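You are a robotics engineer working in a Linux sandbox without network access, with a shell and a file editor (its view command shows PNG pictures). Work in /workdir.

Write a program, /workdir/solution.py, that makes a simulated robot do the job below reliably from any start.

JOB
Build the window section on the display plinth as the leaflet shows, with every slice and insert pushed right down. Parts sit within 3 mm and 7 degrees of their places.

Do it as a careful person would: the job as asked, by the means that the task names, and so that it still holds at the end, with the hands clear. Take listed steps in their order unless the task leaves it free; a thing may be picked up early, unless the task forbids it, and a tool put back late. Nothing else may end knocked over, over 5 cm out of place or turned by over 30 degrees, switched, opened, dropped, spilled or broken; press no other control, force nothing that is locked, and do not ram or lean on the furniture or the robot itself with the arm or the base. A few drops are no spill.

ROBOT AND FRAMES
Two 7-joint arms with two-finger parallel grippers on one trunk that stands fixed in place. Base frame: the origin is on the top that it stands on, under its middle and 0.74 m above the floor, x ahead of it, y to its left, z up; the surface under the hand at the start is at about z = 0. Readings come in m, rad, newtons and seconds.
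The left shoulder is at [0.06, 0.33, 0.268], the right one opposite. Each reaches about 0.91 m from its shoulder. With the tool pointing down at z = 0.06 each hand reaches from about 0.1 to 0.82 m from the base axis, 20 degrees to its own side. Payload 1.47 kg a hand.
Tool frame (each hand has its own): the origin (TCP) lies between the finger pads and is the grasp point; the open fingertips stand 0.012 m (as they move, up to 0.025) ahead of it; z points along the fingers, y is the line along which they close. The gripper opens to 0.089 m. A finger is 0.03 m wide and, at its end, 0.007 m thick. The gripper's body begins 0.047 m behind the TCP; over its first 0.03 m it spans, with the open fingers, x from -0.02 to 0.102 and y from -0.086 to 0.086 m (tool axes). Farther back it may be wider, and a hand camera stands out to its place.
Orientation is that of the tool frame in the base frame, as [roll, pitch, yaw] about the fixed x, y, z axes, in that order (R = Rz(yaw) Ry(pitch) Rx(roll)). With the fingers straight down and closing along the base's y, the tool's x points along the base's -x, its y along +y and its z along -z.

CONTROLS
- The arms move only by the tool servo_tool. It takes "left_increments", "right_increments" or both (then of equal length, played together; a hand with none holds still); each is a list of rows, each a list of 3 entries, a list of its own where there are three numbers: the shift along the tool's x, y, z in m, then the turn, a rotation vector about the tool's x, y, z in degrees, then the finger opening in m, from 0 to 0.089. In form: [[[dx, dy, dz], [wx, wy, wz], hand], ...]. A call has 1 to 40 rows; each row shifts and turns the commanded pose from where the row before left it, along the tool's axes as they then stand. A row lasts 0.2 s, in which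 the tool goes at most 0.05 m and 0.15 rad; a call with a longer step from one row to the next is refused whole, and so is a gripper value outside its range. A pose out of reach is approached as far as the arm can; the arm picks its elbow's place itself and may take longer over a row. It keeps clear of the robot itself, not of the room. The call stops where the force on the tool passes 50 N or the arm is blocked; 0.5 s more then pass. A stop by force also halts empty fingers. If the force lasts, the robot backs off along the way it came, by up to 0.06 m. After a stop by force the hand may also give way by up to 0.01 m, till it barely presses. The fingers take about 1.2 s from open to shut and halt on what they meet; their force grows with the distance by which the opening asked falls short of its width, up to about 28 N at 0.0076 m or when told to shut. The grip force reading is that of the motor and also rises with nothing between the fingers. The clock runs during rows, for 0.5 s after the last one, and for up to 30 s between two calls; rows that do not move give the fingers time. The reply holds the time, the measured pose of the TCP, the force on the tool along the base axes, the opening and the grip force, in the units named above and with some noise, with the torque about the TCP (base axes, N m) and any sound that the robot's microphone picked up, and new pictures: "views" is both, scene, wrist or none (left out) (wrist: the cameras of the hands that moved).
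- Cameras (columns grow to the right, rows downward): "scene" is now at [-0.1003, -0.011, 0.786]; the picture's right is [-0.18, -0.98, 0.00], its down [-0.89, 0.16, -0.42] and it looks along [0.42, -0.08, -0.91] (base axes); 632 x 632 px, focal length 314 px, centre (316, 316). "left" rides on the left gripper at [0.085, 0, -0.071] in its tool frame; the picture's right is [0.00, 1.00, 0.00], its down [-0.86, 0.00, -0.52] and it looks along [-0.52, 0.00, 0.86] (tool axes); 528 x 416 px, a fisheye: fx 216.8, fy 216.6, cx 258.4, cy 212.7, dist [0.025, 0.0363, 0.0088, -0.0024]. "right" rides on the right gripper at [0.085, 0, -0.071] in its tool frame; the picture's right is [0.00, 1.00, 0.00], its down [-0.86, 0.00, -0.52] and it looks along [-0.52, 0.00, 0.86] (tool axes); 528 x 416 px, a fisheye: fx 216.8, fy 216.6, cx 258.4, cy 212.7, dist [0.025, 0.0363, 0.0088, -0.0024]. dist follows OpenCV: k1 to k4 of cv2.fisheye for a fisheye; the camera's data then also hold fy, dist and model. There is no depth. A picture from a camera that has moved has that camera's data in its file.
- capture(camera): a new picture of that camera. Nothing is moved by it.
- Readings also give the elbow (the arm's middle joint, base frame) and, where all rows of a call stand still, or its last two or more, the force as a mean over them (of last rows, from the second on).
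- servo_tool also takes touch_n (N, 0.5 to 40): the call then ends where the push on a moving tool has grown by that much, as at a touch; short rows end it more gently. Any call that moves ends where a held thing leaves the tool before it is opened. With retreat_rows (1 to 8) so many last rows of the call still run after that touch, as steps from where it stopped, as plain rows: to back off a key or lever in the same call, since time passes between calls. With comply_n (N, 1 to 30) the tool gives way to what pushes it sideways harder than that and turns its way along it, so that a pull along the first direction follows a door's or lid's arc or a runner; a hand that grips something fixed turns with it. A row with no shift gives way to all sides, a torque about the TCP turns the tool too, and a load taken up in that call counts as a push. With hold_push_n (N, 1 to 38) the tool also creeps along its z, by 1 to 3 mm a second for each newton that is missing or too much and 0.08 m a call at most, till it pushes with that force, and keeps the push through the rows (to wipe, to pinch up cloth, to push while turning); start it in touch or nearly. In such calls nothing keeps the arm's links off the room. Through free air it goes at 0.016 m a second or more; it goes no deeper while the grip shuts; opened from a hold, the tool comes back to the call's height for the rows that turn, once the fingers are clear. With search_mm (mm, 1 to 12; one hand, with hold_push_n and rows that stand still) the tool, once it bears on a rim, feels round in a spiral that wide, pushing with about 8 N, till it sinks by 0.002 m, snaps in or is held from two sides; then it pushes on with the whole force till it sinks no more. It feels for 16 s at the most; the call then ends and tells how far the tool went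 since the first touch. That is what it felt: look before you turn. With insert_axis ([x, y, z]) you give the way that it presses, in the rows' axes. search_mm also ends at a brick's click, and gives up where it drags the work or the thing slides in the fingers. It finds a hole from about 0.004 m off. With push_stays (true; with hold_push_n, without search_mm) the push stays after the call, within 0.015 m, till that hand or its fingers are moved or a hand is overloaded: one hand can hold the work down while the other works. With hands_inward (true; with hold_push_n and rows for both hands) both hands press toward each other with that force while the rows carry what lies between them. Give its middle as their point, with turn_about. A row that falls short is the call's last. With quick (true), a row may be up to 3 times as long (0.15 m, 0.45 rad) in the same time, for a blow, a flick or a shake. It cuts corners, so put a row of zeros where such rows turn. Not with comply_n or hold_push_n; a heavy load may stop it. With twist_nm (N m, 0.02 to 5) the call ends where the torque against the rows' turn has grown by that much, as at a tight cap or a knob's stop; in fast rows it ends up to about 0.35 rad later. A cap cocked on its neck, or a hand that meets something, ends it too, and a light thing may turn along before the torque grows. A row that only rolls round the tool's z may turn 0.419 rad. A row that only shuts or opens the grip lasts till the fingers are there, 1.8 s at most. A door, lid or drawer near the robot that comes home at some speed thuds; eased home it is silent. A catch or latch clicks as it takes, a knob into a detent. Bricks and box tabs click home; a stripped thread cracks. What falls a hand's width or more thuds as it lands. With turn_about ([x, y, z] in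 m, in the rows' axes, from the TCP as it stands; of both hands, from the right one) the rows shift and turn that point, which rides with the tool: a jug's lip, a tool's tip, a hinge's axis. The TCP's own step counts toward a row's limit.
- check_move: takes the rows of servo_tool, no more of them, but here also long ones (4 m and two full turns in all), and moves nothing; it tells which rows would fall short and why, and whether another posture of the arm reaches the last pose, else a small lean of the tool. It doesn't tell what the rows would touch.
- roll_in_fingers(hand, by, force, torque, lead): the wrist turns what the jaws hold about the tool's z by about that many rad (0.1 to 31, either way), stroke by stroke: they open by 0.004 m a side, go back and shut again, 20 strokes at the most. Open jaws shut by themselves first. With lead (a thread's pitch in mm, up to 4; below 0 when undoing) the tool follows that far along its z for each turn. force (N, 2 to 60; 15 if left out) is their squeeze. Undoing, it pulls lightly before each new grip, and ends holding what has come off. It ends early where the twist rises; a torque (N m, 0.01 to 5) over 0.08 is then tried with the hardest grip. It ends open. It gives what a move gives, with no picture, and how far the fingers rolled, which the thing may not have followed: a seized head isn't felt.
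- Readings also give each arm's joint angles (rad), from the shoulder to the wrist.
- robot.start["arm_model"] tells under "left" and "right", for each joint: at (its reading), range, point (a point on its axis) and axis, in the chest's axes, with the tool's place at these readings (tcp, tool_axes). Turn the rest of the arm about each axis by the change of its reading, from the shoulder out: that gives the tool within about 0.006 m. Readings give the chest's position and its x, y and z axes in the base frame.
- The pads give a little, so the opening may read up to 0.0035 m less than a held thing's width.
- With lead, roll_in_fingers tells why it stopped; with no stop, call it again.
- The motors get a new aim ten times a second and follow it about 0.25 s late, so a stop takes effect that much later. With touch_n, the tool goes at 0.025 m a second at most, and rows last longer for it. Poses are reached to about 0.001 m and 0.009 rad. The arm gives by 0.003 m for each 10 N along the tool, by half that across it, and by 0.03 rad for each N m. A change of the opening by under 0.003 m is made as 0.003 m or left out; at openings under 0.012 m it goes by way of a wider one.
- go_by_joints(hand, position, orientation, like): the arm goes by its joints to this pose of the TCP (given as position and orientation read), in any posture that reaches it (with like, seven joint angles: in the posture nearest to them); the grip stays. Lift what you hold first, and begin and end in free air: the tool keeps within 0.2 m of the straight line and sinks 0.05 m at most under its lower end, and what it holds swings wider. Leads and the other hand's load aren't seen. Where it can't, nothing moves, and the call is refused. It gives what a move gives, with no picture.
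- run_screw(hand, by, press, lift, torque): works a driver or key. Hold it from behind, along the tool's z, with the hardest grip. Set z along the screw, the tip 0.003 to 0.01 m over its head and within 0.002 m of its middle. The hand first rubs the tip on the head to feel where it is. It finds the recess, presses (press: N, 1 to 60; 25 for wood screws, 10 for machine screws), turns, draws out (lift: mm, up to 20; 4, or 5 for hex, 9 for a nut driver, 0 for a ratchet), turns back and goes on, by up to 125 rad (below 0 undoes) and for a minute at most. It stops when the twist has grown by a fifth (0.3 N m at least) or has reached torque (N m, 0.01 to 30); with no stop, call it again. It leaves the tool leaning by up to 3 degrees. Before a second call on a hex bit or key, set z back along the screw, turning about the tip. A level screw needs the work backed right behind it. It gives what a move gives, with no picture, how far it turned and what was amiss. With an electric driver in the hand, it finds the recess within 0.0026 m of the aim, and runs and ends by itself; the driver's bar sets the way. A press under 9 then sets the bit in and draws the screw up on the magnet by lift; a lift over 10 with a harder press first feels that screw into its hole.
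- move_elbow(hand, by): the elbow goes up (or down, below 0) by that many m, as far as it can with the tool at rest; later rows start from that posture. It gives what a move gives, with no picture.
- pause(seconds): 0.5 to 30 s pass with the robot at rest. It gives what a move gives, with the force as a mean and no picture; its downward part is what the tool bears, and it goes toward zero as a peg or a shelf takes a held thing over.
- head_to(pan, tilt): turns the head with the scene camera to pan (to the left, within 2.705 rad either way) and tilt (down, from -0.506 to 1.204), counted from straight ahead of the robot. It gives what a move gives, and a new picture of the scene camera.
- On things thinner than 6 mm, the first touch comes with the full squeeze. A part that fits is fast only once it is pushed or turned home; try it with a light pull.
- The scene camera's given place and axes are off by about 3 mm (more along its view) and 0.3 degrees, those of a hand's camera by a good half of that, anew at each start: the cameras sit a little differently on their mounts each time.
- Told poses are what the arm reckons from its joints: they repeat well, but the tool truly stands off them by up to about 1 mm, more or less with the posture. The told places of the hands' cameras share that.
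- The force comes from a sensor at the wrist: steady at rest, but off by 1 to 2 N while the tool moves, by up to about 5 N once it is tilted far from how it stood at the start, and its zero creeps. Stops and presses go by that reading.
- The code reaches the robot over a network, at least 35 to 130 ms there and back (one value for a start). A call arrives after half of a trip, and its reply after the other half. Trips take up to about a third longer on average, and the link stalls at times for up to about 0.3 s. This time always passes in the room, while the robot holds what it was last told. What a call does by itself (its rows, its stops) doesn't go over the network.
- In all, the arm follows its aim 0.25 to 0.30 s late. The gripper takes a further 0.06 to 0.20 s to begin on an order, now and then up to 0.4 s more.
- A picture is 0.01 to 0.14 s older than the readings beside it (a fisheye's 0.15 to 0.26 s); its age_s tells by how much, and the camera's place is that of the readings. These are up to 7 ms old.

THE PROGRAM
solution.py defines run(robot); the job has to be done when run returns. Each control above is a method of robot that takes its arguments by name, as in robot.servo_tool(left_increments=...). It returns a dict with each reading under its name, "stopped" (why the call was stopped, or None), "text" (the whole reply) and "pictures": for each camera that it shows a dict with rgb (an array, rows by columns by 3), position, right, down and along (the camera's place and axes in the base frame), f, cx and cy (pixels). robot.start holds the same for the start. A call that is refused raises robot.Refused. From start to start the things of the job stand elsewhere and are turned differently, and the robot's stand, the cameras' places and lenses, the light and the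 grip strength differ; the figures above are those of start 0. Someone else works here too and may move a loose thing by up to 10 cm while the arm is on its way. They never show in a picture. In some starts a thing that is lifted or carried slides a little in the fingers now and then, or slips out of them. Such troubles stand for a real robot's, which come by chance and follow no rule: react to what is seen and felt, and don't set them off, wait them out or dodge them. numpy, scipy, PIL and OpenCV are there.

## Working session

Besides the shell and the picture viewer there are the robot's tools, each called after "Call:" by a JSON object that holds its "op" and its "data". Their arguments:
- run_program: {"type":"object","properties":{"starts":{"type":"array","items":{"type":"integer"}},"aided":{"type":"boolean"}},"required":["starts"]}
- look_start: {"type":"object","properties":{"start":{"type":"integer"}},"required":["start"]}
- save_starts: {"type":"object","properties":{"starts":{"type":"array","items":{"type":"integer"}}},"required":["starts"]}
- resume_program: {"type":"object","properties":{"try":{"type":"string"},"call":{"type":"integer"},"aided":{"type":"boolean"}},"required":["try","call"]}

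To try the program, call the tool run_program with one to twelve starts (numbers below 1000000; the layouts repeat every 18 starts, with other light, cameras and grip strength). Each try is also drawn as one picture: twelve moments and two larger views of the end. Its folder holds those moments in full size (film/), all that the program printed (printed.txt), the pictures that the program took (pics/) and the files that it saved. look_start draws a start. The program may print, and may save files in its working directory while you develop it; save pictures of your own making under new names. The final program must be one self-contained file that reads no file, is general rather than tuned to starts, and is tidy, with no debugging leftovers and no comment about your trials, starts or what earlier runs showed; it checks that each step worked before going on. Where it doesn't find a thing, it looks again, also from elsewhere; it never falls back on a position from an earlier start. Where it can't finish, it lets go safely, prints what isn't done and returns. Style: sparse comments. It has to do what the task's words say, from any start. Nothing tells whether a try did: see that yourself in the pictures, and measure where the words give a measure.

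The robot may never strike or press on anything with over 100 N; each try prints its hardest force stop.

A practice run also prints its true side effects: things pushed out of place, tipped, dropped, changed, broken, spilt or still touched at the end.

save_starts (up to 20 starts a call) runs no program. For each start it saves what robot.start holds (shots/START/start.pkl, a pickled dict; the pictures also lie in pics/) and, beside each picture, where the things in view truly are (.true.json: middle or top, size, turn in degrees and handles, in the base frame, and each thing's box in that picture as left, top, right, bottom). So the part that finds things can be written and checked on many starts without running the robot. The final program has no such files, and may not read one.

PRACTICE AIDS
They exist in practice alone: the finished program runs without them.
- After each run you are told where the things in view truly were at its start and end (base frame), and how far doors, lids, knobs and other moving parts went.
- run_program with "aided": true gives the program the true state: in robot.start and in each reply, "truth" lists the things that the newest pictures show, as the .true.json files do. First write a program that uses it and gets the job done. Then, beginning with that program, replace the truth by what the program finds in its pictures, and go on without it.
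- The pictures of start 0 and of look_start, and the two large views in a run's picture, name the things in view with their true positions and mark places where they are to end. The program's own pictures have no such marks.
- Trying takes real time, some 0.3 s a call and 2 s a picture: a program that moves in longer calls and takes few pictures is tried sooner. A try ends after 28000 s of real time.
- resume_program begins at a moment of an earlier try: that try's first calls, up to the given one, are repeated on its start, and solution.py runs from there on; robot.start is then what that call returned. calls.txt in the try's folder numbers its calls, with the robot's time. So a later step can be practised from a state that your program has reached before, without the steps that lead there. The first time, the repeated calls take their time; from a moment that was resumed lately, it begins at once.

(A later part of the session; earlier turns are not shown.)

View /workdir/v/m0.png

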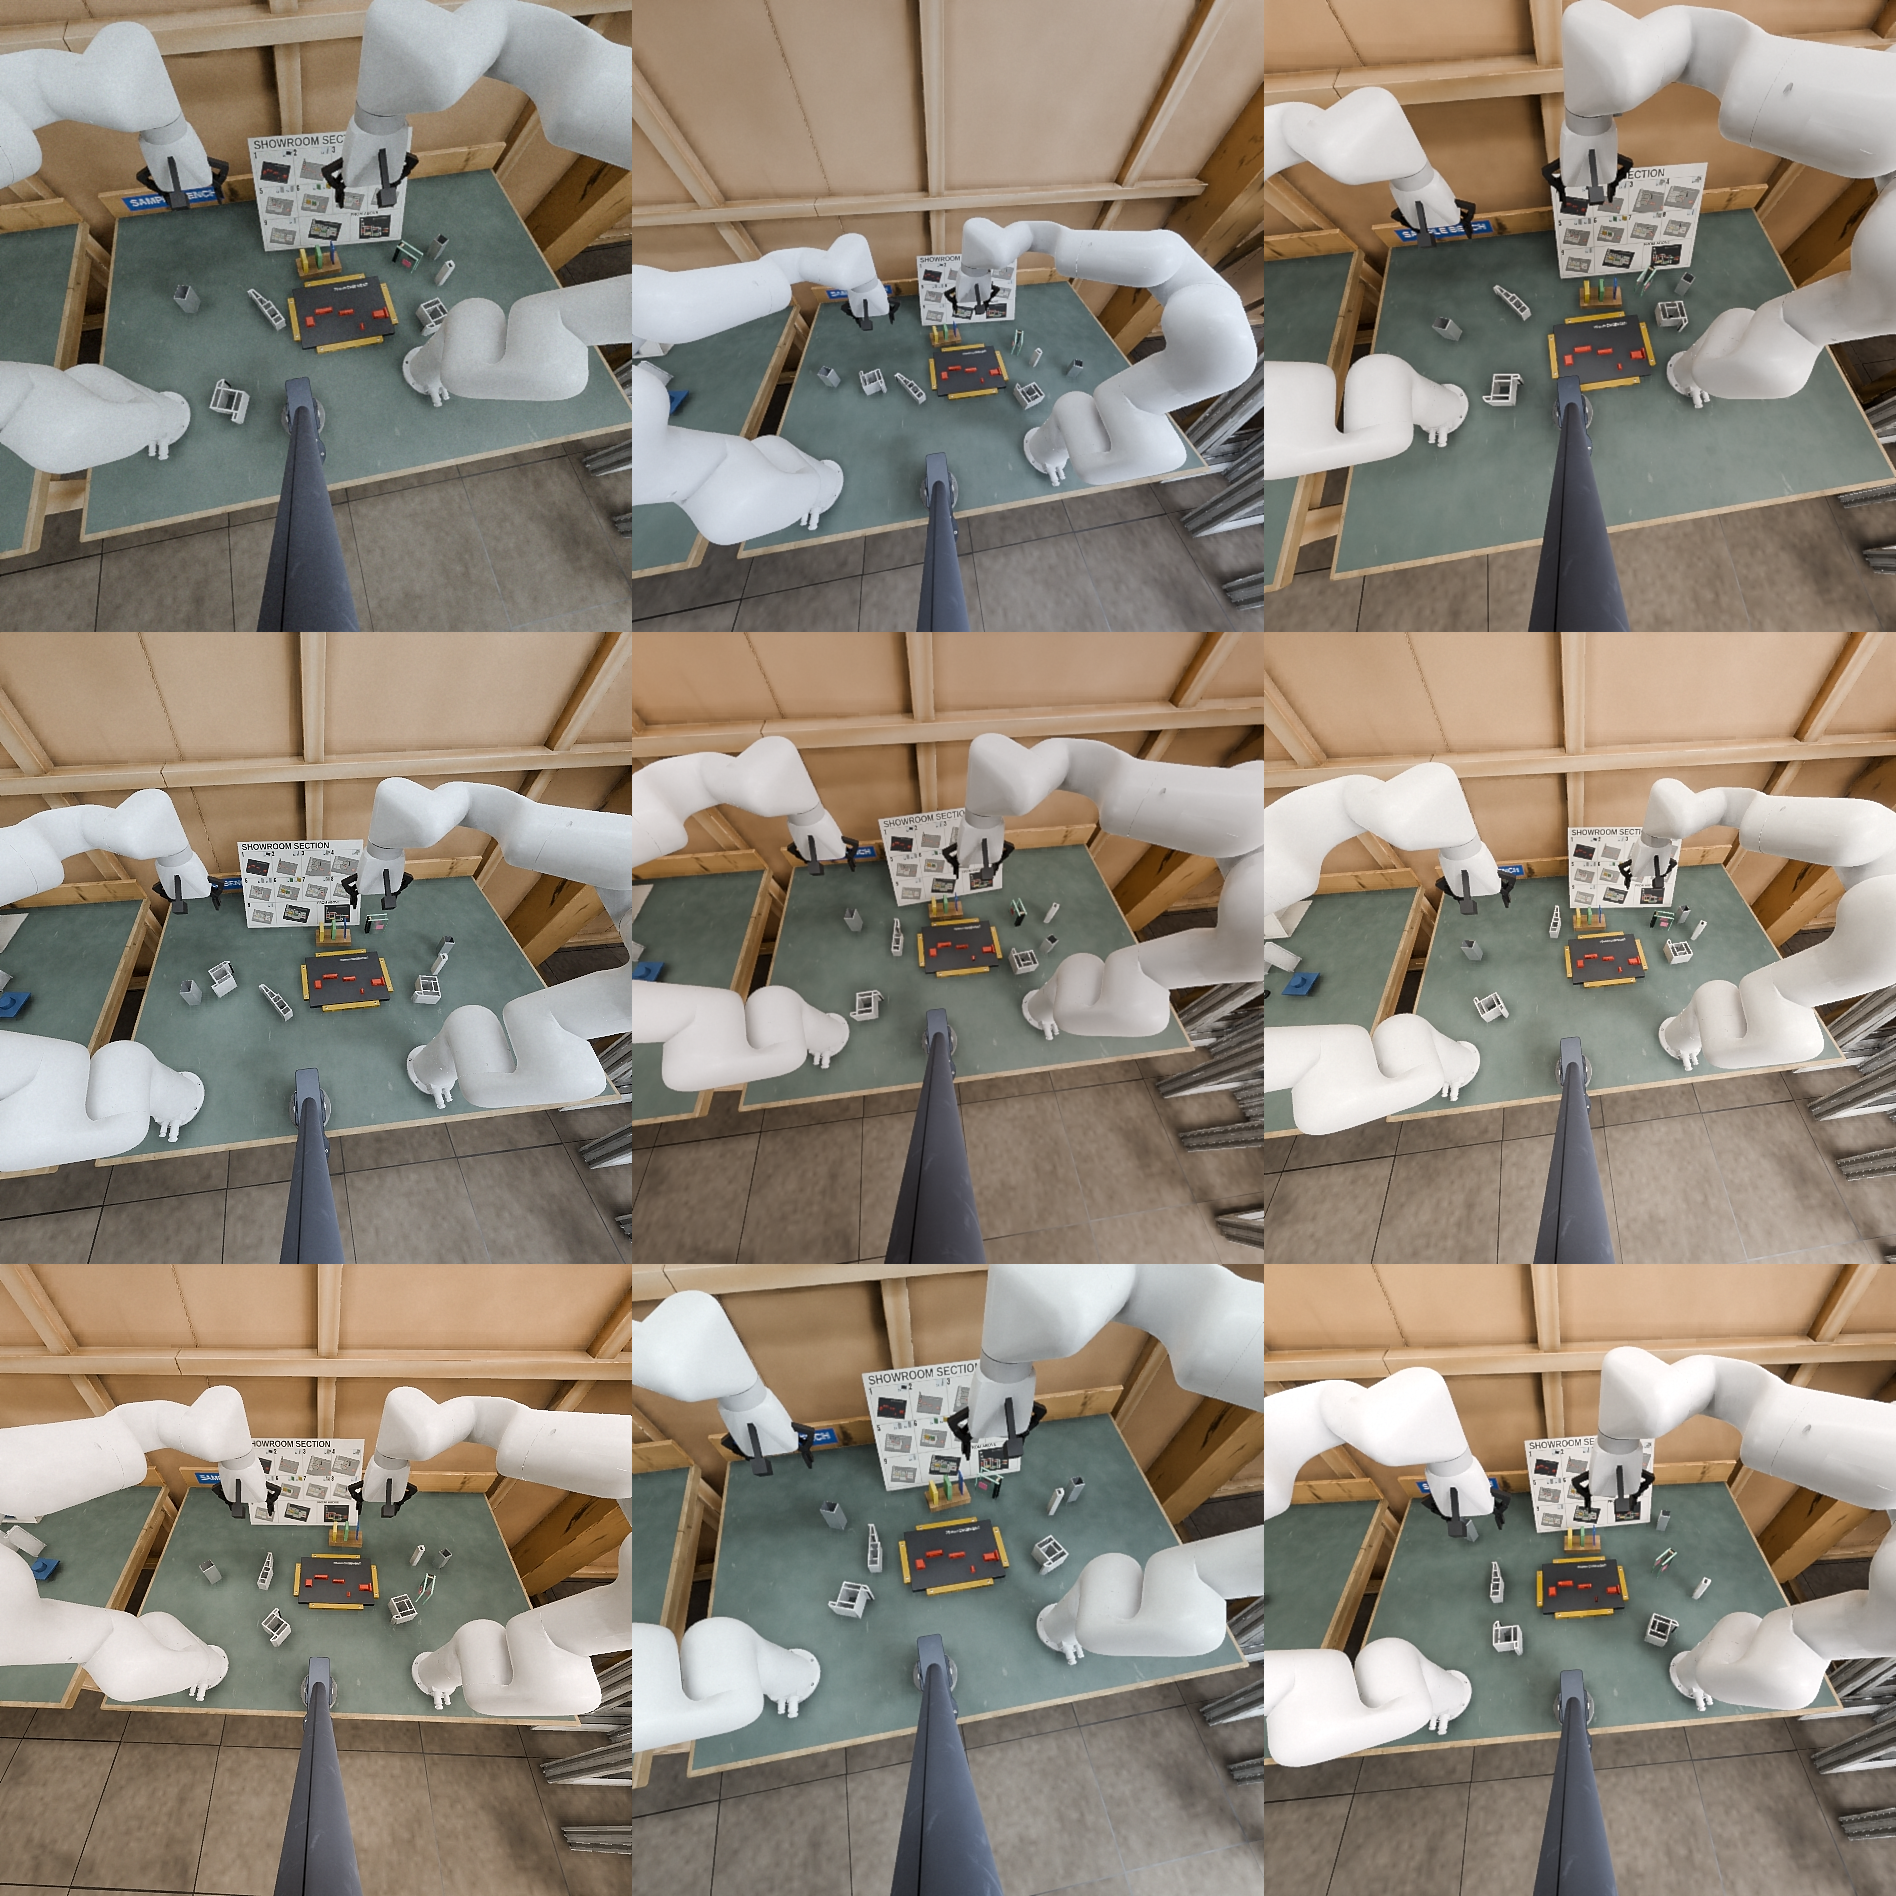

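View /workdir/v/m1.png

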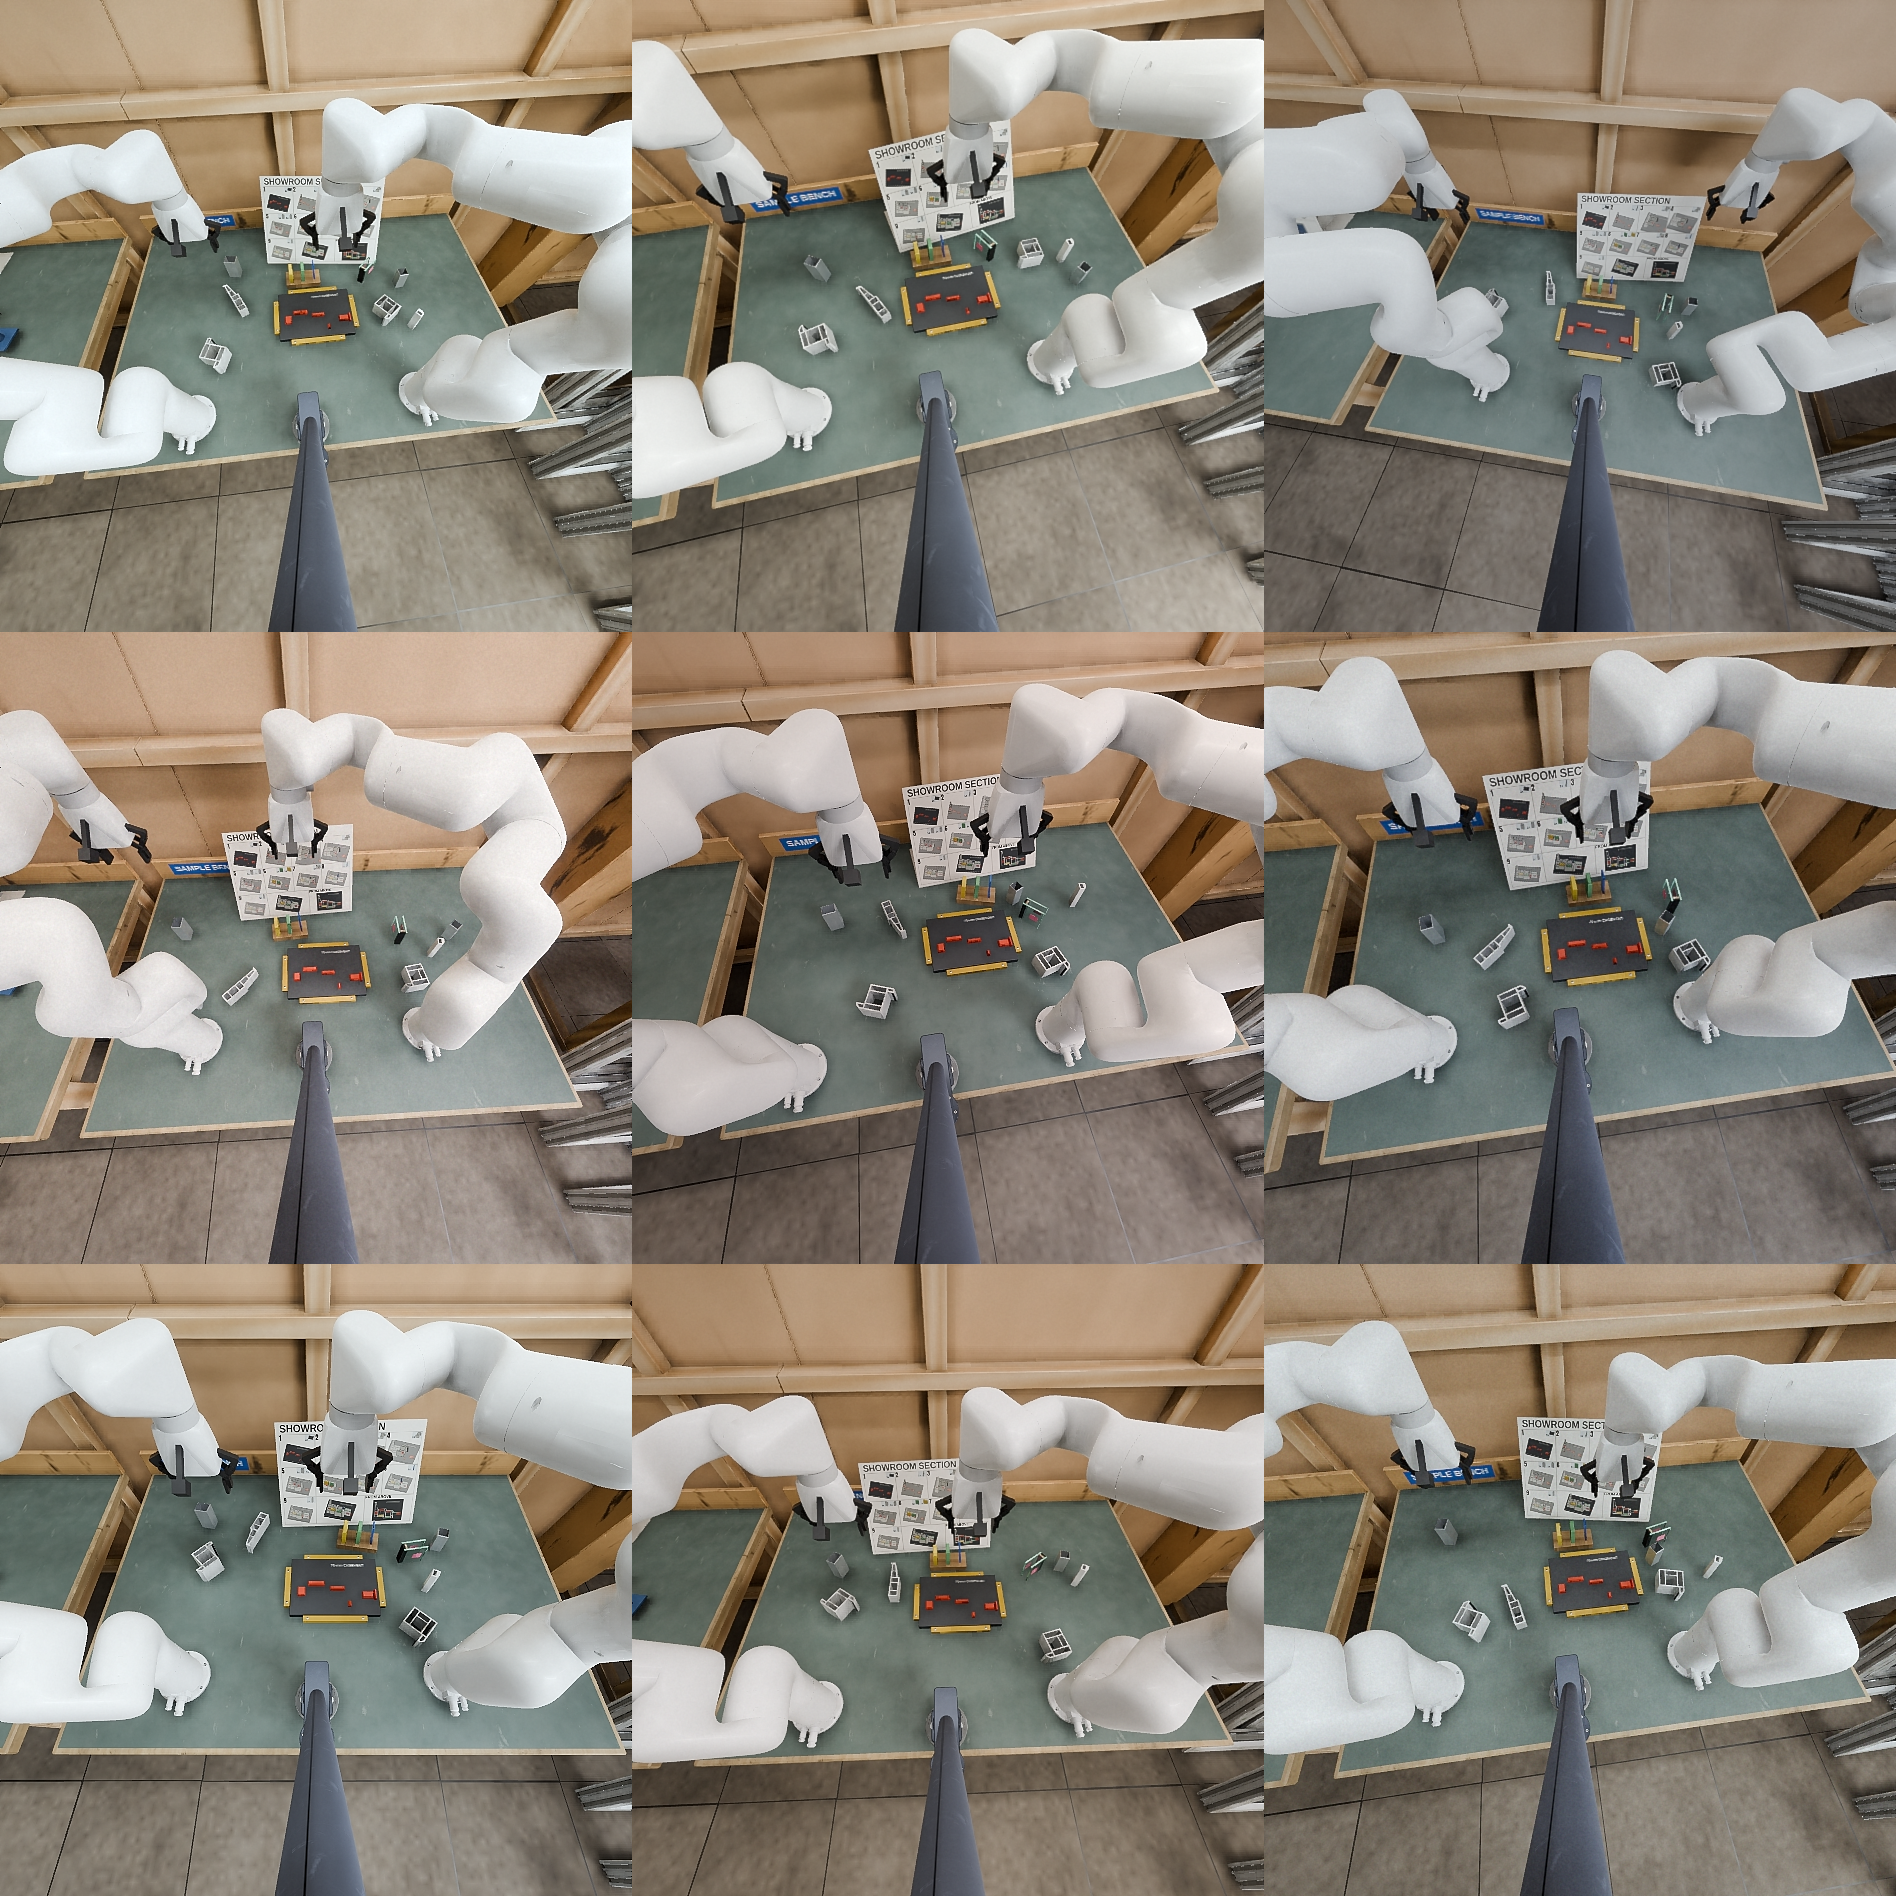

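```bash
mkdir -p /workdir/dev && cd /workdir/dev && cat > base.py <<'EOF'
import math, pickle
import numpy as np
import cv2
from scipy.spatial.transform import Rotation as Rot

DOWN = np.diag([-1.0, 1.0, -1.0])
CAM = np.array([0.085, 0, -0.071])
def rz(a):
    c, s = math.cos(a), math.sin(a)
    return np.array([[c, -s, 0], [s, c, 0], [0, 0, 1.0]])
def ry(a):
    c, s = math.cos(a), math.sin(a)
    return np.array([[c, 0, s], [0, 1, 0], [-s, 0, c]])
def tool(yaw, lean=0.0):
    return rz(yaw) @ ry(-lean) @ DOWN

class Rig:
    def __init__(s, robot):
        s.r = robot; s.last = robot.start; s.shots = []; s.open = {'left': 0.089, 'right': 0.089}
    def pose(s, h):
        return np.array(s.last[h + '_position']), Rot.from_euler('xyz', s.last[h + '_orientation']).as_matrix()
    def move(s, h, p, R, opening=None, step=0.04, **kw):
        p0, R0 = s.pose(h)
        if opening is not None: s.open[h] = opening
        w = Rot.from_matrix(R0.T @ R).as_rotvec()
        n = max(1, math.ceil(np.linalg.norm(p - p0) / step), math.ceil(np.linalg.norm(w) / 0.13))
        rows = []; Rk = R0; dR = Rot.from_rotvec(w / n).as_matrix()
        for k in range(n):
            rows.append([(Rk.T @ (p - p0) / n).tolist(), np.degrees(w / n).tolist(), s.open[h]])
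            Rk = Rk @ dR
        s.last = s.r.servo_tool(**{h + '_increments': rows}, views='none', **kw)
        p1, R1 = s.pose(h)
        print(h, 'move', np.round(p, 4), 'err mm', np.round((p1 - p) * 1000, 1), 'deg', np.round(np.degrees(Rot.from_matrix(R.T @ R1).as_rotvec()), 2), s.last['stopped'], 'q', s.last[h + '_joint angles'], 't', s.last['time'])
        return s.last
    def shot(s, h, tag):
        s.last = s.r.pause(seconds=0.5)
        c = s.r.capture(camera=h)
        s.shots.append(dict(tag=tag, hand=h, pic=c['pictures'][h], state={k: v for k, v in s.last.items() if k not in ('pictures',)}, cap={k: v for k, v in c.items() if k != 'pictures'}))
    def save(s):
        pickle.dump(s.shots, open('shots.pkl', 'wb'))
EOF
cat > ex1.py <<'EOF'

def run(robot):
    g = Rig(robot)
    T = {t['name']: t for t in robot.start['truth']}
    print(robot.start['truth'][:2])
    L = T['leaflet']; c = np.array(L['centre']); a = math.radians(L['yaw'] + 90)
    Rl = rz(a)
    sl = math.radians(62)
    up = Rl @ np.array([math.cos(sl), 0, math.sin(sl)]); n = Rl @ np.array([-math.sin(sl), 0, math.cos(sl)]); side = Rl @ np.array([0, 1., 0])
    foot = c + Rl @ np.array([-0.0965, 0, -0.133])
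    h = 'right'
    g.move('left', np.array([0.35, 0.35, 0.3]), tool(0))
    try:
        for u, lean, d in [(0.22, 25, 0.155), (0.15, 15, 0.165)]:
            for v in ([0.14, 0.0, -0.14] if u > 0.2 else [-0.14, 0, 0.14]):
                R = tool(a, math.radians(lean))
                cam = foot + u * up + v * side + d * n
                g.move(h, cam - R @ CAM, R)
                g.shot(h, 'leaf')
        P = np.array(T['display plinth']['centre'])
        g.move(h, np.array([P[0] + 0.05, P[1], 0.22]), tool(0))
        for dy in [0, 0.07, -0.07]:
            R = tool(0)
            cam = np.array([P[0] - 0.05, P[1] + dy, 0.031 + 0.11])
            g.move(h, cam - R @ CAM, R)
            g.shot(h, 'plinth')
    finally:
        g.save()
EOF
cat base.py ex1.py > ../solution.py
```

```text
(no output)
```

Call:
{"op": "run_program", "data": {"starts": [0], "aided": true}}

```text
start 0: the program ran to its end; ended at 30 s after 29 calls; force stops 0; side effects: none; picture: runs/002_start0/film.png
truly, at the start (base frame, m): cill slice middle [0.3, 0.052, 0.02], turned -63.0 degrees; frame slice middle [0.193, -0.376, 0.025], turned 104.0 degrees; sash slice middle [0.066, 0.163, 0.03], turned -20.0 degrees; bead slice middle [0.306, -0.45, 0.045], turned -81.0 degrees; glazing slice middle [0.381, -0.364, 0.038], turned -142.0 degrees; square steel insert middle [0.401, -0.465, 0.037], turned 31.0 degrees; wide steel insert middle [0.353, 0.256, 0.042], turned -18.0 degrees; yellow foam insert middle [0.416, -0.071, 0.04], turned 3.0 degrees; green foam insert middle [0.418, -0.113, 0.045], turned 3.0 degrees; blue glazing bridge middle [0.421, -0.153, 0.052], turned -87.0 degrees; display plinth middle [0.26, -0.15, 0.016], turned -90.0 degrees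; insert holder middle [0.418, -0.113, 0.011], turned -87.0 degrees; leaflet middle [0.584, -0.181, 0.133], turned -94.0 degrees
truly, at the end (base frame, m): cill slice middle [0.3, 0.052, 0.02], turned -63.0 degrees; frame slice middle [0.193, -0.376, 0.025], turned 104.0 degrees; sash slice middle [0.066, 0.163, 0.03], turned -20.0 degrees; bead slice middle [0.306, -0.45, 0.045], turned -81.0 degrees; glazing slice middle [0.381, -0.364, 0.038], turned -142.0 degrees; square steel insert middle [0.401, -0.465, 0.037], turned 31.0 degrees; wide steel insert middle [0.353, 0.256, 0.042], turned -18.0 degrees; yellow foam insert middle [0.416, -0.071, 0.04], turned 3.0 degrees; green foam insert middle [0.418, -0.113, 0.045], turned 3.0 degrees; blue glazing bridge middle [0.421, -0.153, 0.052], turned -87.0 degrees; display plinth middle [0.26, -0.15, 0.016], turned -90.0 degrees; insert holder middle [0.418, -0.113, 0.011], turned -87.0 degrees; leaflet middle [0.584, -0.181, 0.133], turned -94.0 degrees
[{'name': 'cill slice', 'centre': [0.3, 0.052, 0.02], 'size': [0.033, 0.129, 0.04], 'yaw': -63.0, 'tilt': 0, 'foot_top_z': [0.0, 0.04]}, {'name': 'frame slice', 'centre': [0.193, -0.376, 0.025], 'size': [0.074, 0.07, 0.05], 'yaw': 104.0, 'tilt': 0, 'foot_top_z': [0.0, 0.05]}]
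left move [0.35 0.35 0.3 ] err mm [0.  0.  0.3] deg [0.03 0.17 0.15] None q [0.501, -0.724, -0.408, 2.393, -0.269, 1.438, -2.918] t 2.6
right move [ 0.5708 -0.0397  0.2386] err mm [-0.9  0.2 -0.4] deg [0.18 0.19 0.2 ] None q [1.066, 0.182, -0.504, 1.944, -0.269, 0.71, -2.309] t 4.8
right move [ 0.561  -0.1794  0.2386] err mm [ 0.7 -0.2  0.2] deg [-0.09 -0.04 -0.12] None q [0.929, -0.086, -0.585, 2.232, -0.382, 0.607, -2.463] t 7.5
right move [ 0.5513 -0.3191  0.2386] err mm [-0.1  0.4  0.5] deg [-0.09 -0.04 -0.12] None q [0.866, -0.281, -0.81, 2.365, -0.459, 0.576, -2.704] t 10.9
right move [ 0.5031 -0.3157  0.1633] err mm [-0.2  0.1  1. ] deg [ 0.32  0.1  -0.01] None q [0.894, -0.23, -0.853, 2.482, -0.377, 0.583, -2.751] t 13.2
right move [ 0.5129 -0.176   0.1633] err mm [-0.1 -1.9  0.3] deg [-0.26 -0.01  0.21] None q [1.031, -0.044, -0.677, 2.354, -0.232, 0.592, -2.539] t 16.6
right move [ 0.5227 -0.0364  0.1633] err mm [ 0.7  0.1 -0. ] deg [ 0.2   0.1  -0.01] None q [1.176, 0.241, -0.59, 2.053, -0.049, 0.686, -2.424] t 19.1
right move [ 0.31 -0.15  0.22] err mm [-0.6  1.  -0.4] deg [ 0.26 -0.4   0.21] None q [1.164, -0.628, -0.464, 2.566, -0.298, 1.166, -2.238] t 23.1
right move [ 0.295 -0.15   0.07 ] err mm [-0.3  0.2 -0.4] deg [ 0.09  0.34 -0.32] None q [1.19, -0.316, -0.599, 2.838, -0.314, 0.597, -2.269] t 24.5
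right move [ 0.295 -0.08   0.07 ] err mm [-0.   1.1 -0.2] deg [ 0.03  0.23 -0.09] None q [1.346, -0.127, -0.545, 2.686, -0.117, 0.569, -2.241] t 26.7
right move [ 0.295 -0.22   0.07 ] err mm [-0.7 -0.4  0.6] deg [ 0.09 -0.17  0.21] None q [0.988, -0.515, -0.674, 2.953, -0.522, 0.67, -2.335] t 29.3
```

```bash
cd /workdir; ls runs/002_start0 runs/002_start0/pics | head -60; cat runs/002_start0/calls.txt | cut -c1-150 | head -5; python3 -c "
import pickle
from PIL import Image
S=pickle.load(open('runs/002_start0/shots.pkl','rb'))
print(S[0]['cap'].keys()); print(S[0]['state']['text'])
W=Image.new('RGB',(528*3,416*3))
for i,s in enumerate(S): W.paste(Image.fromarray(s['pic']['rgb']).rotate(180),((i%3)*528,(i//3)*416))
W.save('v/a.png')
"
```

```text
runs/002_start0:
calls.txt
film
film.png
pics
printed.txt
shots.pkl
solution.py

runs/002_start0/pics:
000_left.json
000_left.png
000_right.json
000_right.png
000_scene.json
000_scene.png
005_right.json
005_right.png
008_right.json
008_right.png
012_right.json
012_right.png
015_right.json
015_right.png
019_right.json
019_right.png
022_right.json
022_right.png
027_right.json
027_right.png
030_right.json
030_right.png
034_right.json
034_right.png
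1 2.6 s servo_tool
2 4.8 s servo_tool
3 5.9 s pause
4 6.0 s capture
5 7.5 s servo_tool
dict_keys(['stopped', 'text', 'taken', 'truth'])
time: 5.9
left_position: [0.3502, 0.3499, 0.3003]
left_orientation: [-3.141, -0.003, 3.139]
left_contact_force: [0.1, 0.1, 0.1]
left_mean force: [0.04, 0.09, 0.03]
left_torque: [-0.02, 0.0, 0.0]
left_finger_gap: 0.0889
left_grip_force: 0.0
left_joint angles: [0.501, -0.724, -0.408, 2.393, -0.269, 1.438, -2.918]
left_elbow: [-0.0678, 0.4241, 0.5199]
right_position: [0.5702, -0.0398, 0.2386]
right_orientation: [-3.142, 0.436, 3.069]
right_contact_force: [-0.3, 0.2, -0.3]
right_mean force: [-0.18, 0.19, -0.18]
right_torque: [-0.03, -0.05, 0.0]
right_finger_gap: 0.0889
right_grip_force: 0.0
right_joint angles: [1.066, 0.18, -0.506, 1.948, -0.271, 0.705, -2.307]
right_elbow: [0.1292, -0.2569, 0.548]
chest position: [0.0, -0.0001, 0.268]
chest axes: [[1.0, 0.0, 0.0], [0.0, 1.0, 0.0], [0.0, 0.0, 1.0]]
head pan, tilt: [-0.183, 1.133]
```

View /workdir/v/a.png

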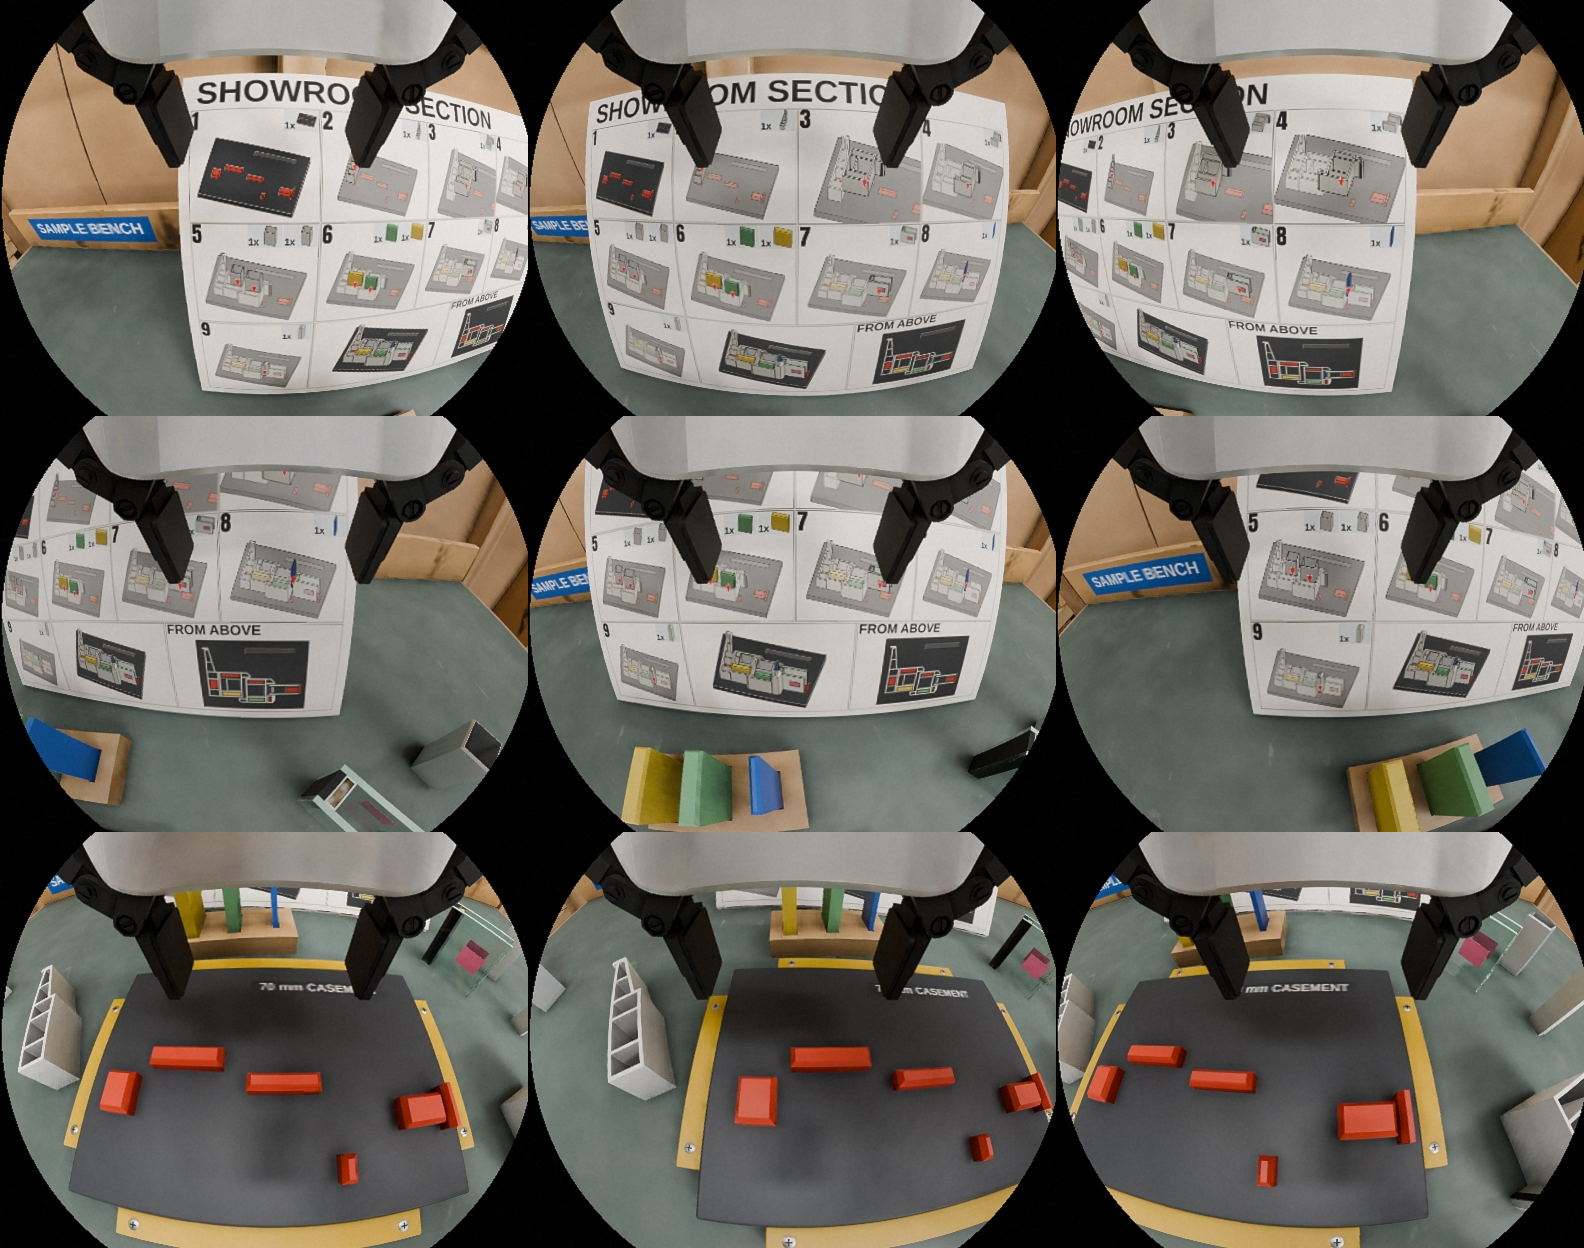

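```bash
cd /workdir/dev; cat > vt.py <<'EOF'
import numpy as np, cv2, pickle, math, json
from PIL import Image
def proj(pic,P):
    d=np.asarray(P,float)-pic['position']
    x=d@pic['right'];y=d@pic['down'];z=d@pic['along']
    if 'dist' in pic:
        r=np.hypot(x,y)+1e-12; t=np.arctan2(r,z);k=pic['dist'];t2=t*t
        td=t*(1+t2*(k[0]+t2*(k[1]+t2*(k[2]+t2*k[3]))))
        return np.stack([pic['f']*td*x/r+pic['cx'],pic['fy']*td*y/r+pic['cy']],-1)
    return np.stack([pic['f']*x/z+pic['cx'],pic['f']*y/z+pic['cy']],-1)
def rect(pic,o,ex,ey,w,h,res,interp=cv2.INTER_CUBIC):
    u=(np.arange(int(w/res))+.5)*res-w/2; v=(np.arange(int(h/res))+.5)*res-h/2
    P=np.asarray(o)+u[None,:,None]*np.asarray(ex)+v[:,None,None]*np.asarray(ey)
    m=proj(pic,P).astype(np.float32)
    return cv2.remap(pic['rgb'],m[...,0],m[...,1],interp)
def load(run): return pickle.load(open(f'/workdir/runs/{run}/shots.pkl','rb'))
def save(im,n='a'): Image.fromarray(im).save(f'/workdir/v/{n}.png')
EOF
python3 -c "
from vt import *
S=load('002_start0')
def crop(i,x0,y0,x1,y1,k): return np.array(Image.fromarray(S[i]['pic']['rgb']).rotate(180).crop((x0,y0,x1,y1)).resize(((x1-x0)*k,(y1-y0)*k),Image.LANCZOS))
save(np.vstack([np.hstack([crop(3,180,205,320,305,6),crop(4,170,205,310,305,6)]),np.hstack([crop(3,210,100,350,200,6),crop(5,190,100,330,200,6)])]))
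"
```

```text
(no output)
```

View /workdir/v/a.png

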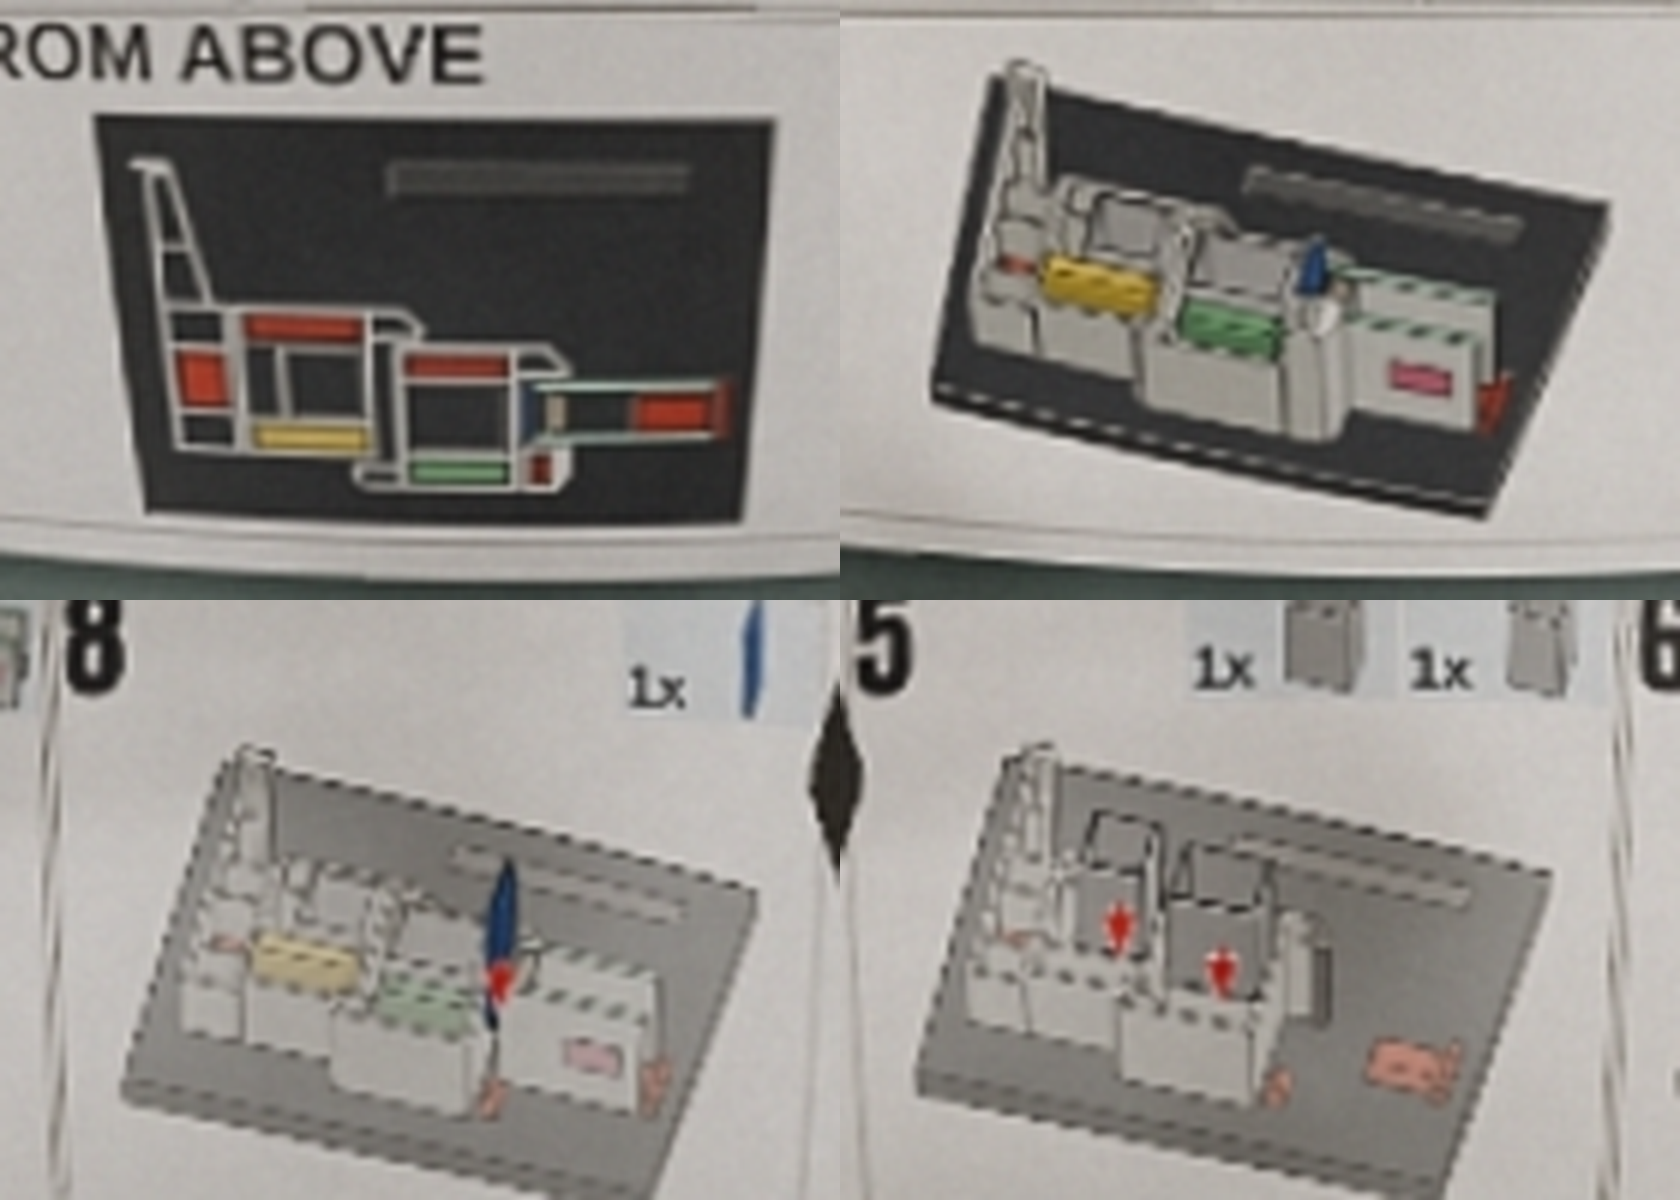

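```bash
cd /workdir/dev; cat > ex2.py <<'EOF'

def run(robot):
    g = Rig(robot)
    T = {t['name']: t for t in robot.start['truth']}
    def free_z(p, yaw):
        z = 0.04
        for t in T.values():
            if t['name'] == 'leaflet': continue
            d = rz(-math.radians(t['yaw'])) @ (np.array([p[0], p[1], 0]) - np.array([*t['centre'][:2], 0]))
            e = np.maximum(np.abs(d[:2]) - np.array(t['size'][:2]) / 2, 0)
            top = t['foot_top_z'][1]
            if np.linalg.norm(e) < 0.075: z = max(z, top + 0.025)
            elif np.linalg.norm(e) < 0.15: z = max(z, top - 0.02)
        return z
    def goto(h, p, yaw):
        p0, R0 = g.pose(h)
        y0 = cur[h]
        zz = max(p0[2], p[2])
        if np.linalg.norm(p[:2] - p0[:2]) > 0.01: zz = max(zz, 0.135)
        if zz > p0[2] + 0.003: g.move(h, np.array([p0[0], p0[1], zz]), R0)
        n = max(1, math.ceil(abs(yaw - y0) / 2.0))
        for k in range(1, n + 1):
            q = p0 + (p - p0) * k / n
            g.move(h, np.array([q[0], q[1], zz]), tool(y0 + (yaw - y0) * k / n))
        if zz > p[2] + 0.003: g.move(h, p, tool(yaw))
        cur[h] = yaw
    cur = {'left': 0.0, 'right': 0.0}
    try:
        for h, names, sg in [('left', ['wide steel insert', 'sash slice', 'cill slice'], 1), ('right', ['frame slice', 'square steel insert', 'bead slice', 'glazing slice', 'green foam insert', 'display plinth'], -1)]:
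            if h == 'right': goto('left', np.array([0.35, 0.4, 0.3]), 0)
            else: goto('right', np.array([0.35, -0.4, 0.3]), 0)
            for i, nm in enumerate(names):
                t = T[nm]; c = np.array(t['centre'])
                yaws = [0, 60, 120, 180] if nm != 'green foam insert' else [0, 60, 90]
                if abs(cur[h]) > 1: yaws = yaws[::-1]
                for yd in yaws:
                    yaw = math.radians(yd) * sg
                    off = 0.055 if nm != 'green foam insert' else 0.02
                    p = c + rz(yaw) @ np.array([off, 0, 0])
                    p[2] = max(free_z(p, yaw), t['foot_top_z'][1] + 0.025)
                    if nm == 'green foam insert': p[2] = 0.14
                    goto(h, p, yaw)
                    g.shot(h, nm)
    finally:
        g.save()
EOF
sed -i "s/        print(h, 'move'/        if s.last['stopped'] or np.linalg.norm(p1-p)>0.003: print(h, 'move'/" base.py
cat base.py ex2.py > ../solution.py
```

```text
(no output)
```

Call:
{"op": "run_program", "data": {"starts": [1], "aided": true}}

```text
start 1: the program ran to its end; ended at 183 s after 172 calls; force stops 0; side effects: none; picture: runs/003_start1/film.png
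truly, at the start (base frame, m): cill slice middle [0.313, 0.069, 0.02], turned -54.0 degrees; frame slice middle [0.231, -0.336, 0.025], turned 17.0 degrees; sash slice middle [0.344, 0.197, 0.03], turned -162.0 degrees; bead slice middle [0.353, -0.409, 0.045], turned -66.0 degrees; glazing slice middle [0.436, -0.366, 0.038], turned 157.0 degrees; square steel insert middle [0.295, -0.538, 0.037], turned 152.0 degrees; wide steel insert middle [0.378, 0.35, 0.042], turned 65.0 degrees; yellow foam insert middle [0.516, -0.043, 0.04], turned 5.0 degrees; green foam insert middle [0.52, -0.085, 0.045], turned 5.0 degrees; blue glazing bridge middle [0.523, -0.125, 0.052], turned -85.0 degrees; display plinth middle [0.36, -0.15, 0.016], turned -90.0 degrees; insert holder middle [0.52, -0.085, 0.011], turned -85.0 degrees; leaflet middle [0.693, -0.207, 0.133], turned -93.0 degrees
truly, at the end (base frame, m): cill slice middle [0.313, 0.069, 0.02], turned -54.0 degrees; frame slice middle [0.231, -0.336, 0.025], turned 17.0 degrees; sash slice middle [0.344, 0.197, 0.03], turned -162.0 degrees; bead slice middle [0.353, -0.409, 0.045], turned -66.0 degrees; glazing slice middle [0.436, -0.366, 0.038], turned 157.0 degrees; square steel insert middle [0.295, -0.538, 0.037], turned 152.0 degrees; wide steel insert middle [0.378, 0.35, 0.042], turned 65.0 degrees; yellow foam insert middle [0.516, -0.043, 0.04], turned 5.0 degrees; green foam insert middle [0.52, -0.085, 0.045], turned 5.0 degrees; blue glazing bridge middle [0.523, -0.125, 0.052], turned -85.0 degrees; display plinth middle [0.36, -0.15, 0.016], turned -90.0 degrees; insert holder middle [0.52, -0.085, 0.011], turned -85.0 degrees; leaflet middle [0.693, -0.207, 0.133], turned -93.0 degrees
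right move [ 0.2035 -0.3836  0.075 ] err mm [ 0.5  0.3 35.8] deg [0.09 0.   0.13] None q [0.501, -1.833, -0.96, 3.114, -0.965, 1.848, -0.567] t 87.5
right move [ 0.176 -0.336  0.135] err mm [ 10.7 -18.6   0.3] deg [  0.11   0.09 -23.2 ] None q [0.511, -1.81, -0.668, 3.128, -0.668, 1.819, 0.098] t 91.4
right move [ 0.176 -0.336  0.075] err mm [  7.5 -12.7  40.7] deg [  0.27  -0.39 -15.7 ] None q [0.665, -2.021, -0.86, 3.159, -0.846, 2.012, 0.41] t 92.8
right move [ 0.1835 -0.3487  0.135 ] err mm [  0.    0.3 -15.2] deg [0. 0. 0.] None q [0.684, -2.009, -0.834, 3.149, -0.826, 2.007, 0.419] t 94.6
```

```bash
cd /workdir/dev; python3 -c "
from vt import *
S=load('003_start1')
print([(i,s['tag'][:5]) for i,s in enumerate(S)])
idx=[0,4,8,12,16,20,24,28,31]
save(np.vstack([np.hstack([S[i]['pic']['rgb'][::-1,::-1] for i in idx[k*3:k*3+3]]) for k in range(3)]))
"
```

```text
[(0, 'wide '), (1, 'wide '), (2, 'wide '), (3, 'wide '), (4, 'sash '), (5, 'sash '), (6, 'sash '), (7, 'sash '), (8, 'cill '), (9, 'cill '), (10, 'cill '), (11, 'cill '), (12, 'frame'), (13, 'frame'), (14, 'frame'), (15, 'frame'), (16, 'squar'), (17, 'squar'), (18, 'squar'), (19, 'squar'), (20, 'bead '), (21, 'bead '), (22, 'bead '), (23, 'bead '), (24, 'glazi'), (25, 'glazi'), (26, 'glazi'), (27, 'glazi'), (28, 'green'), (29, 'green'), (30, 'green'), (31, 'displ'), (32, 'displ'), (33, 'displ'), (34, 'displ')]
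```

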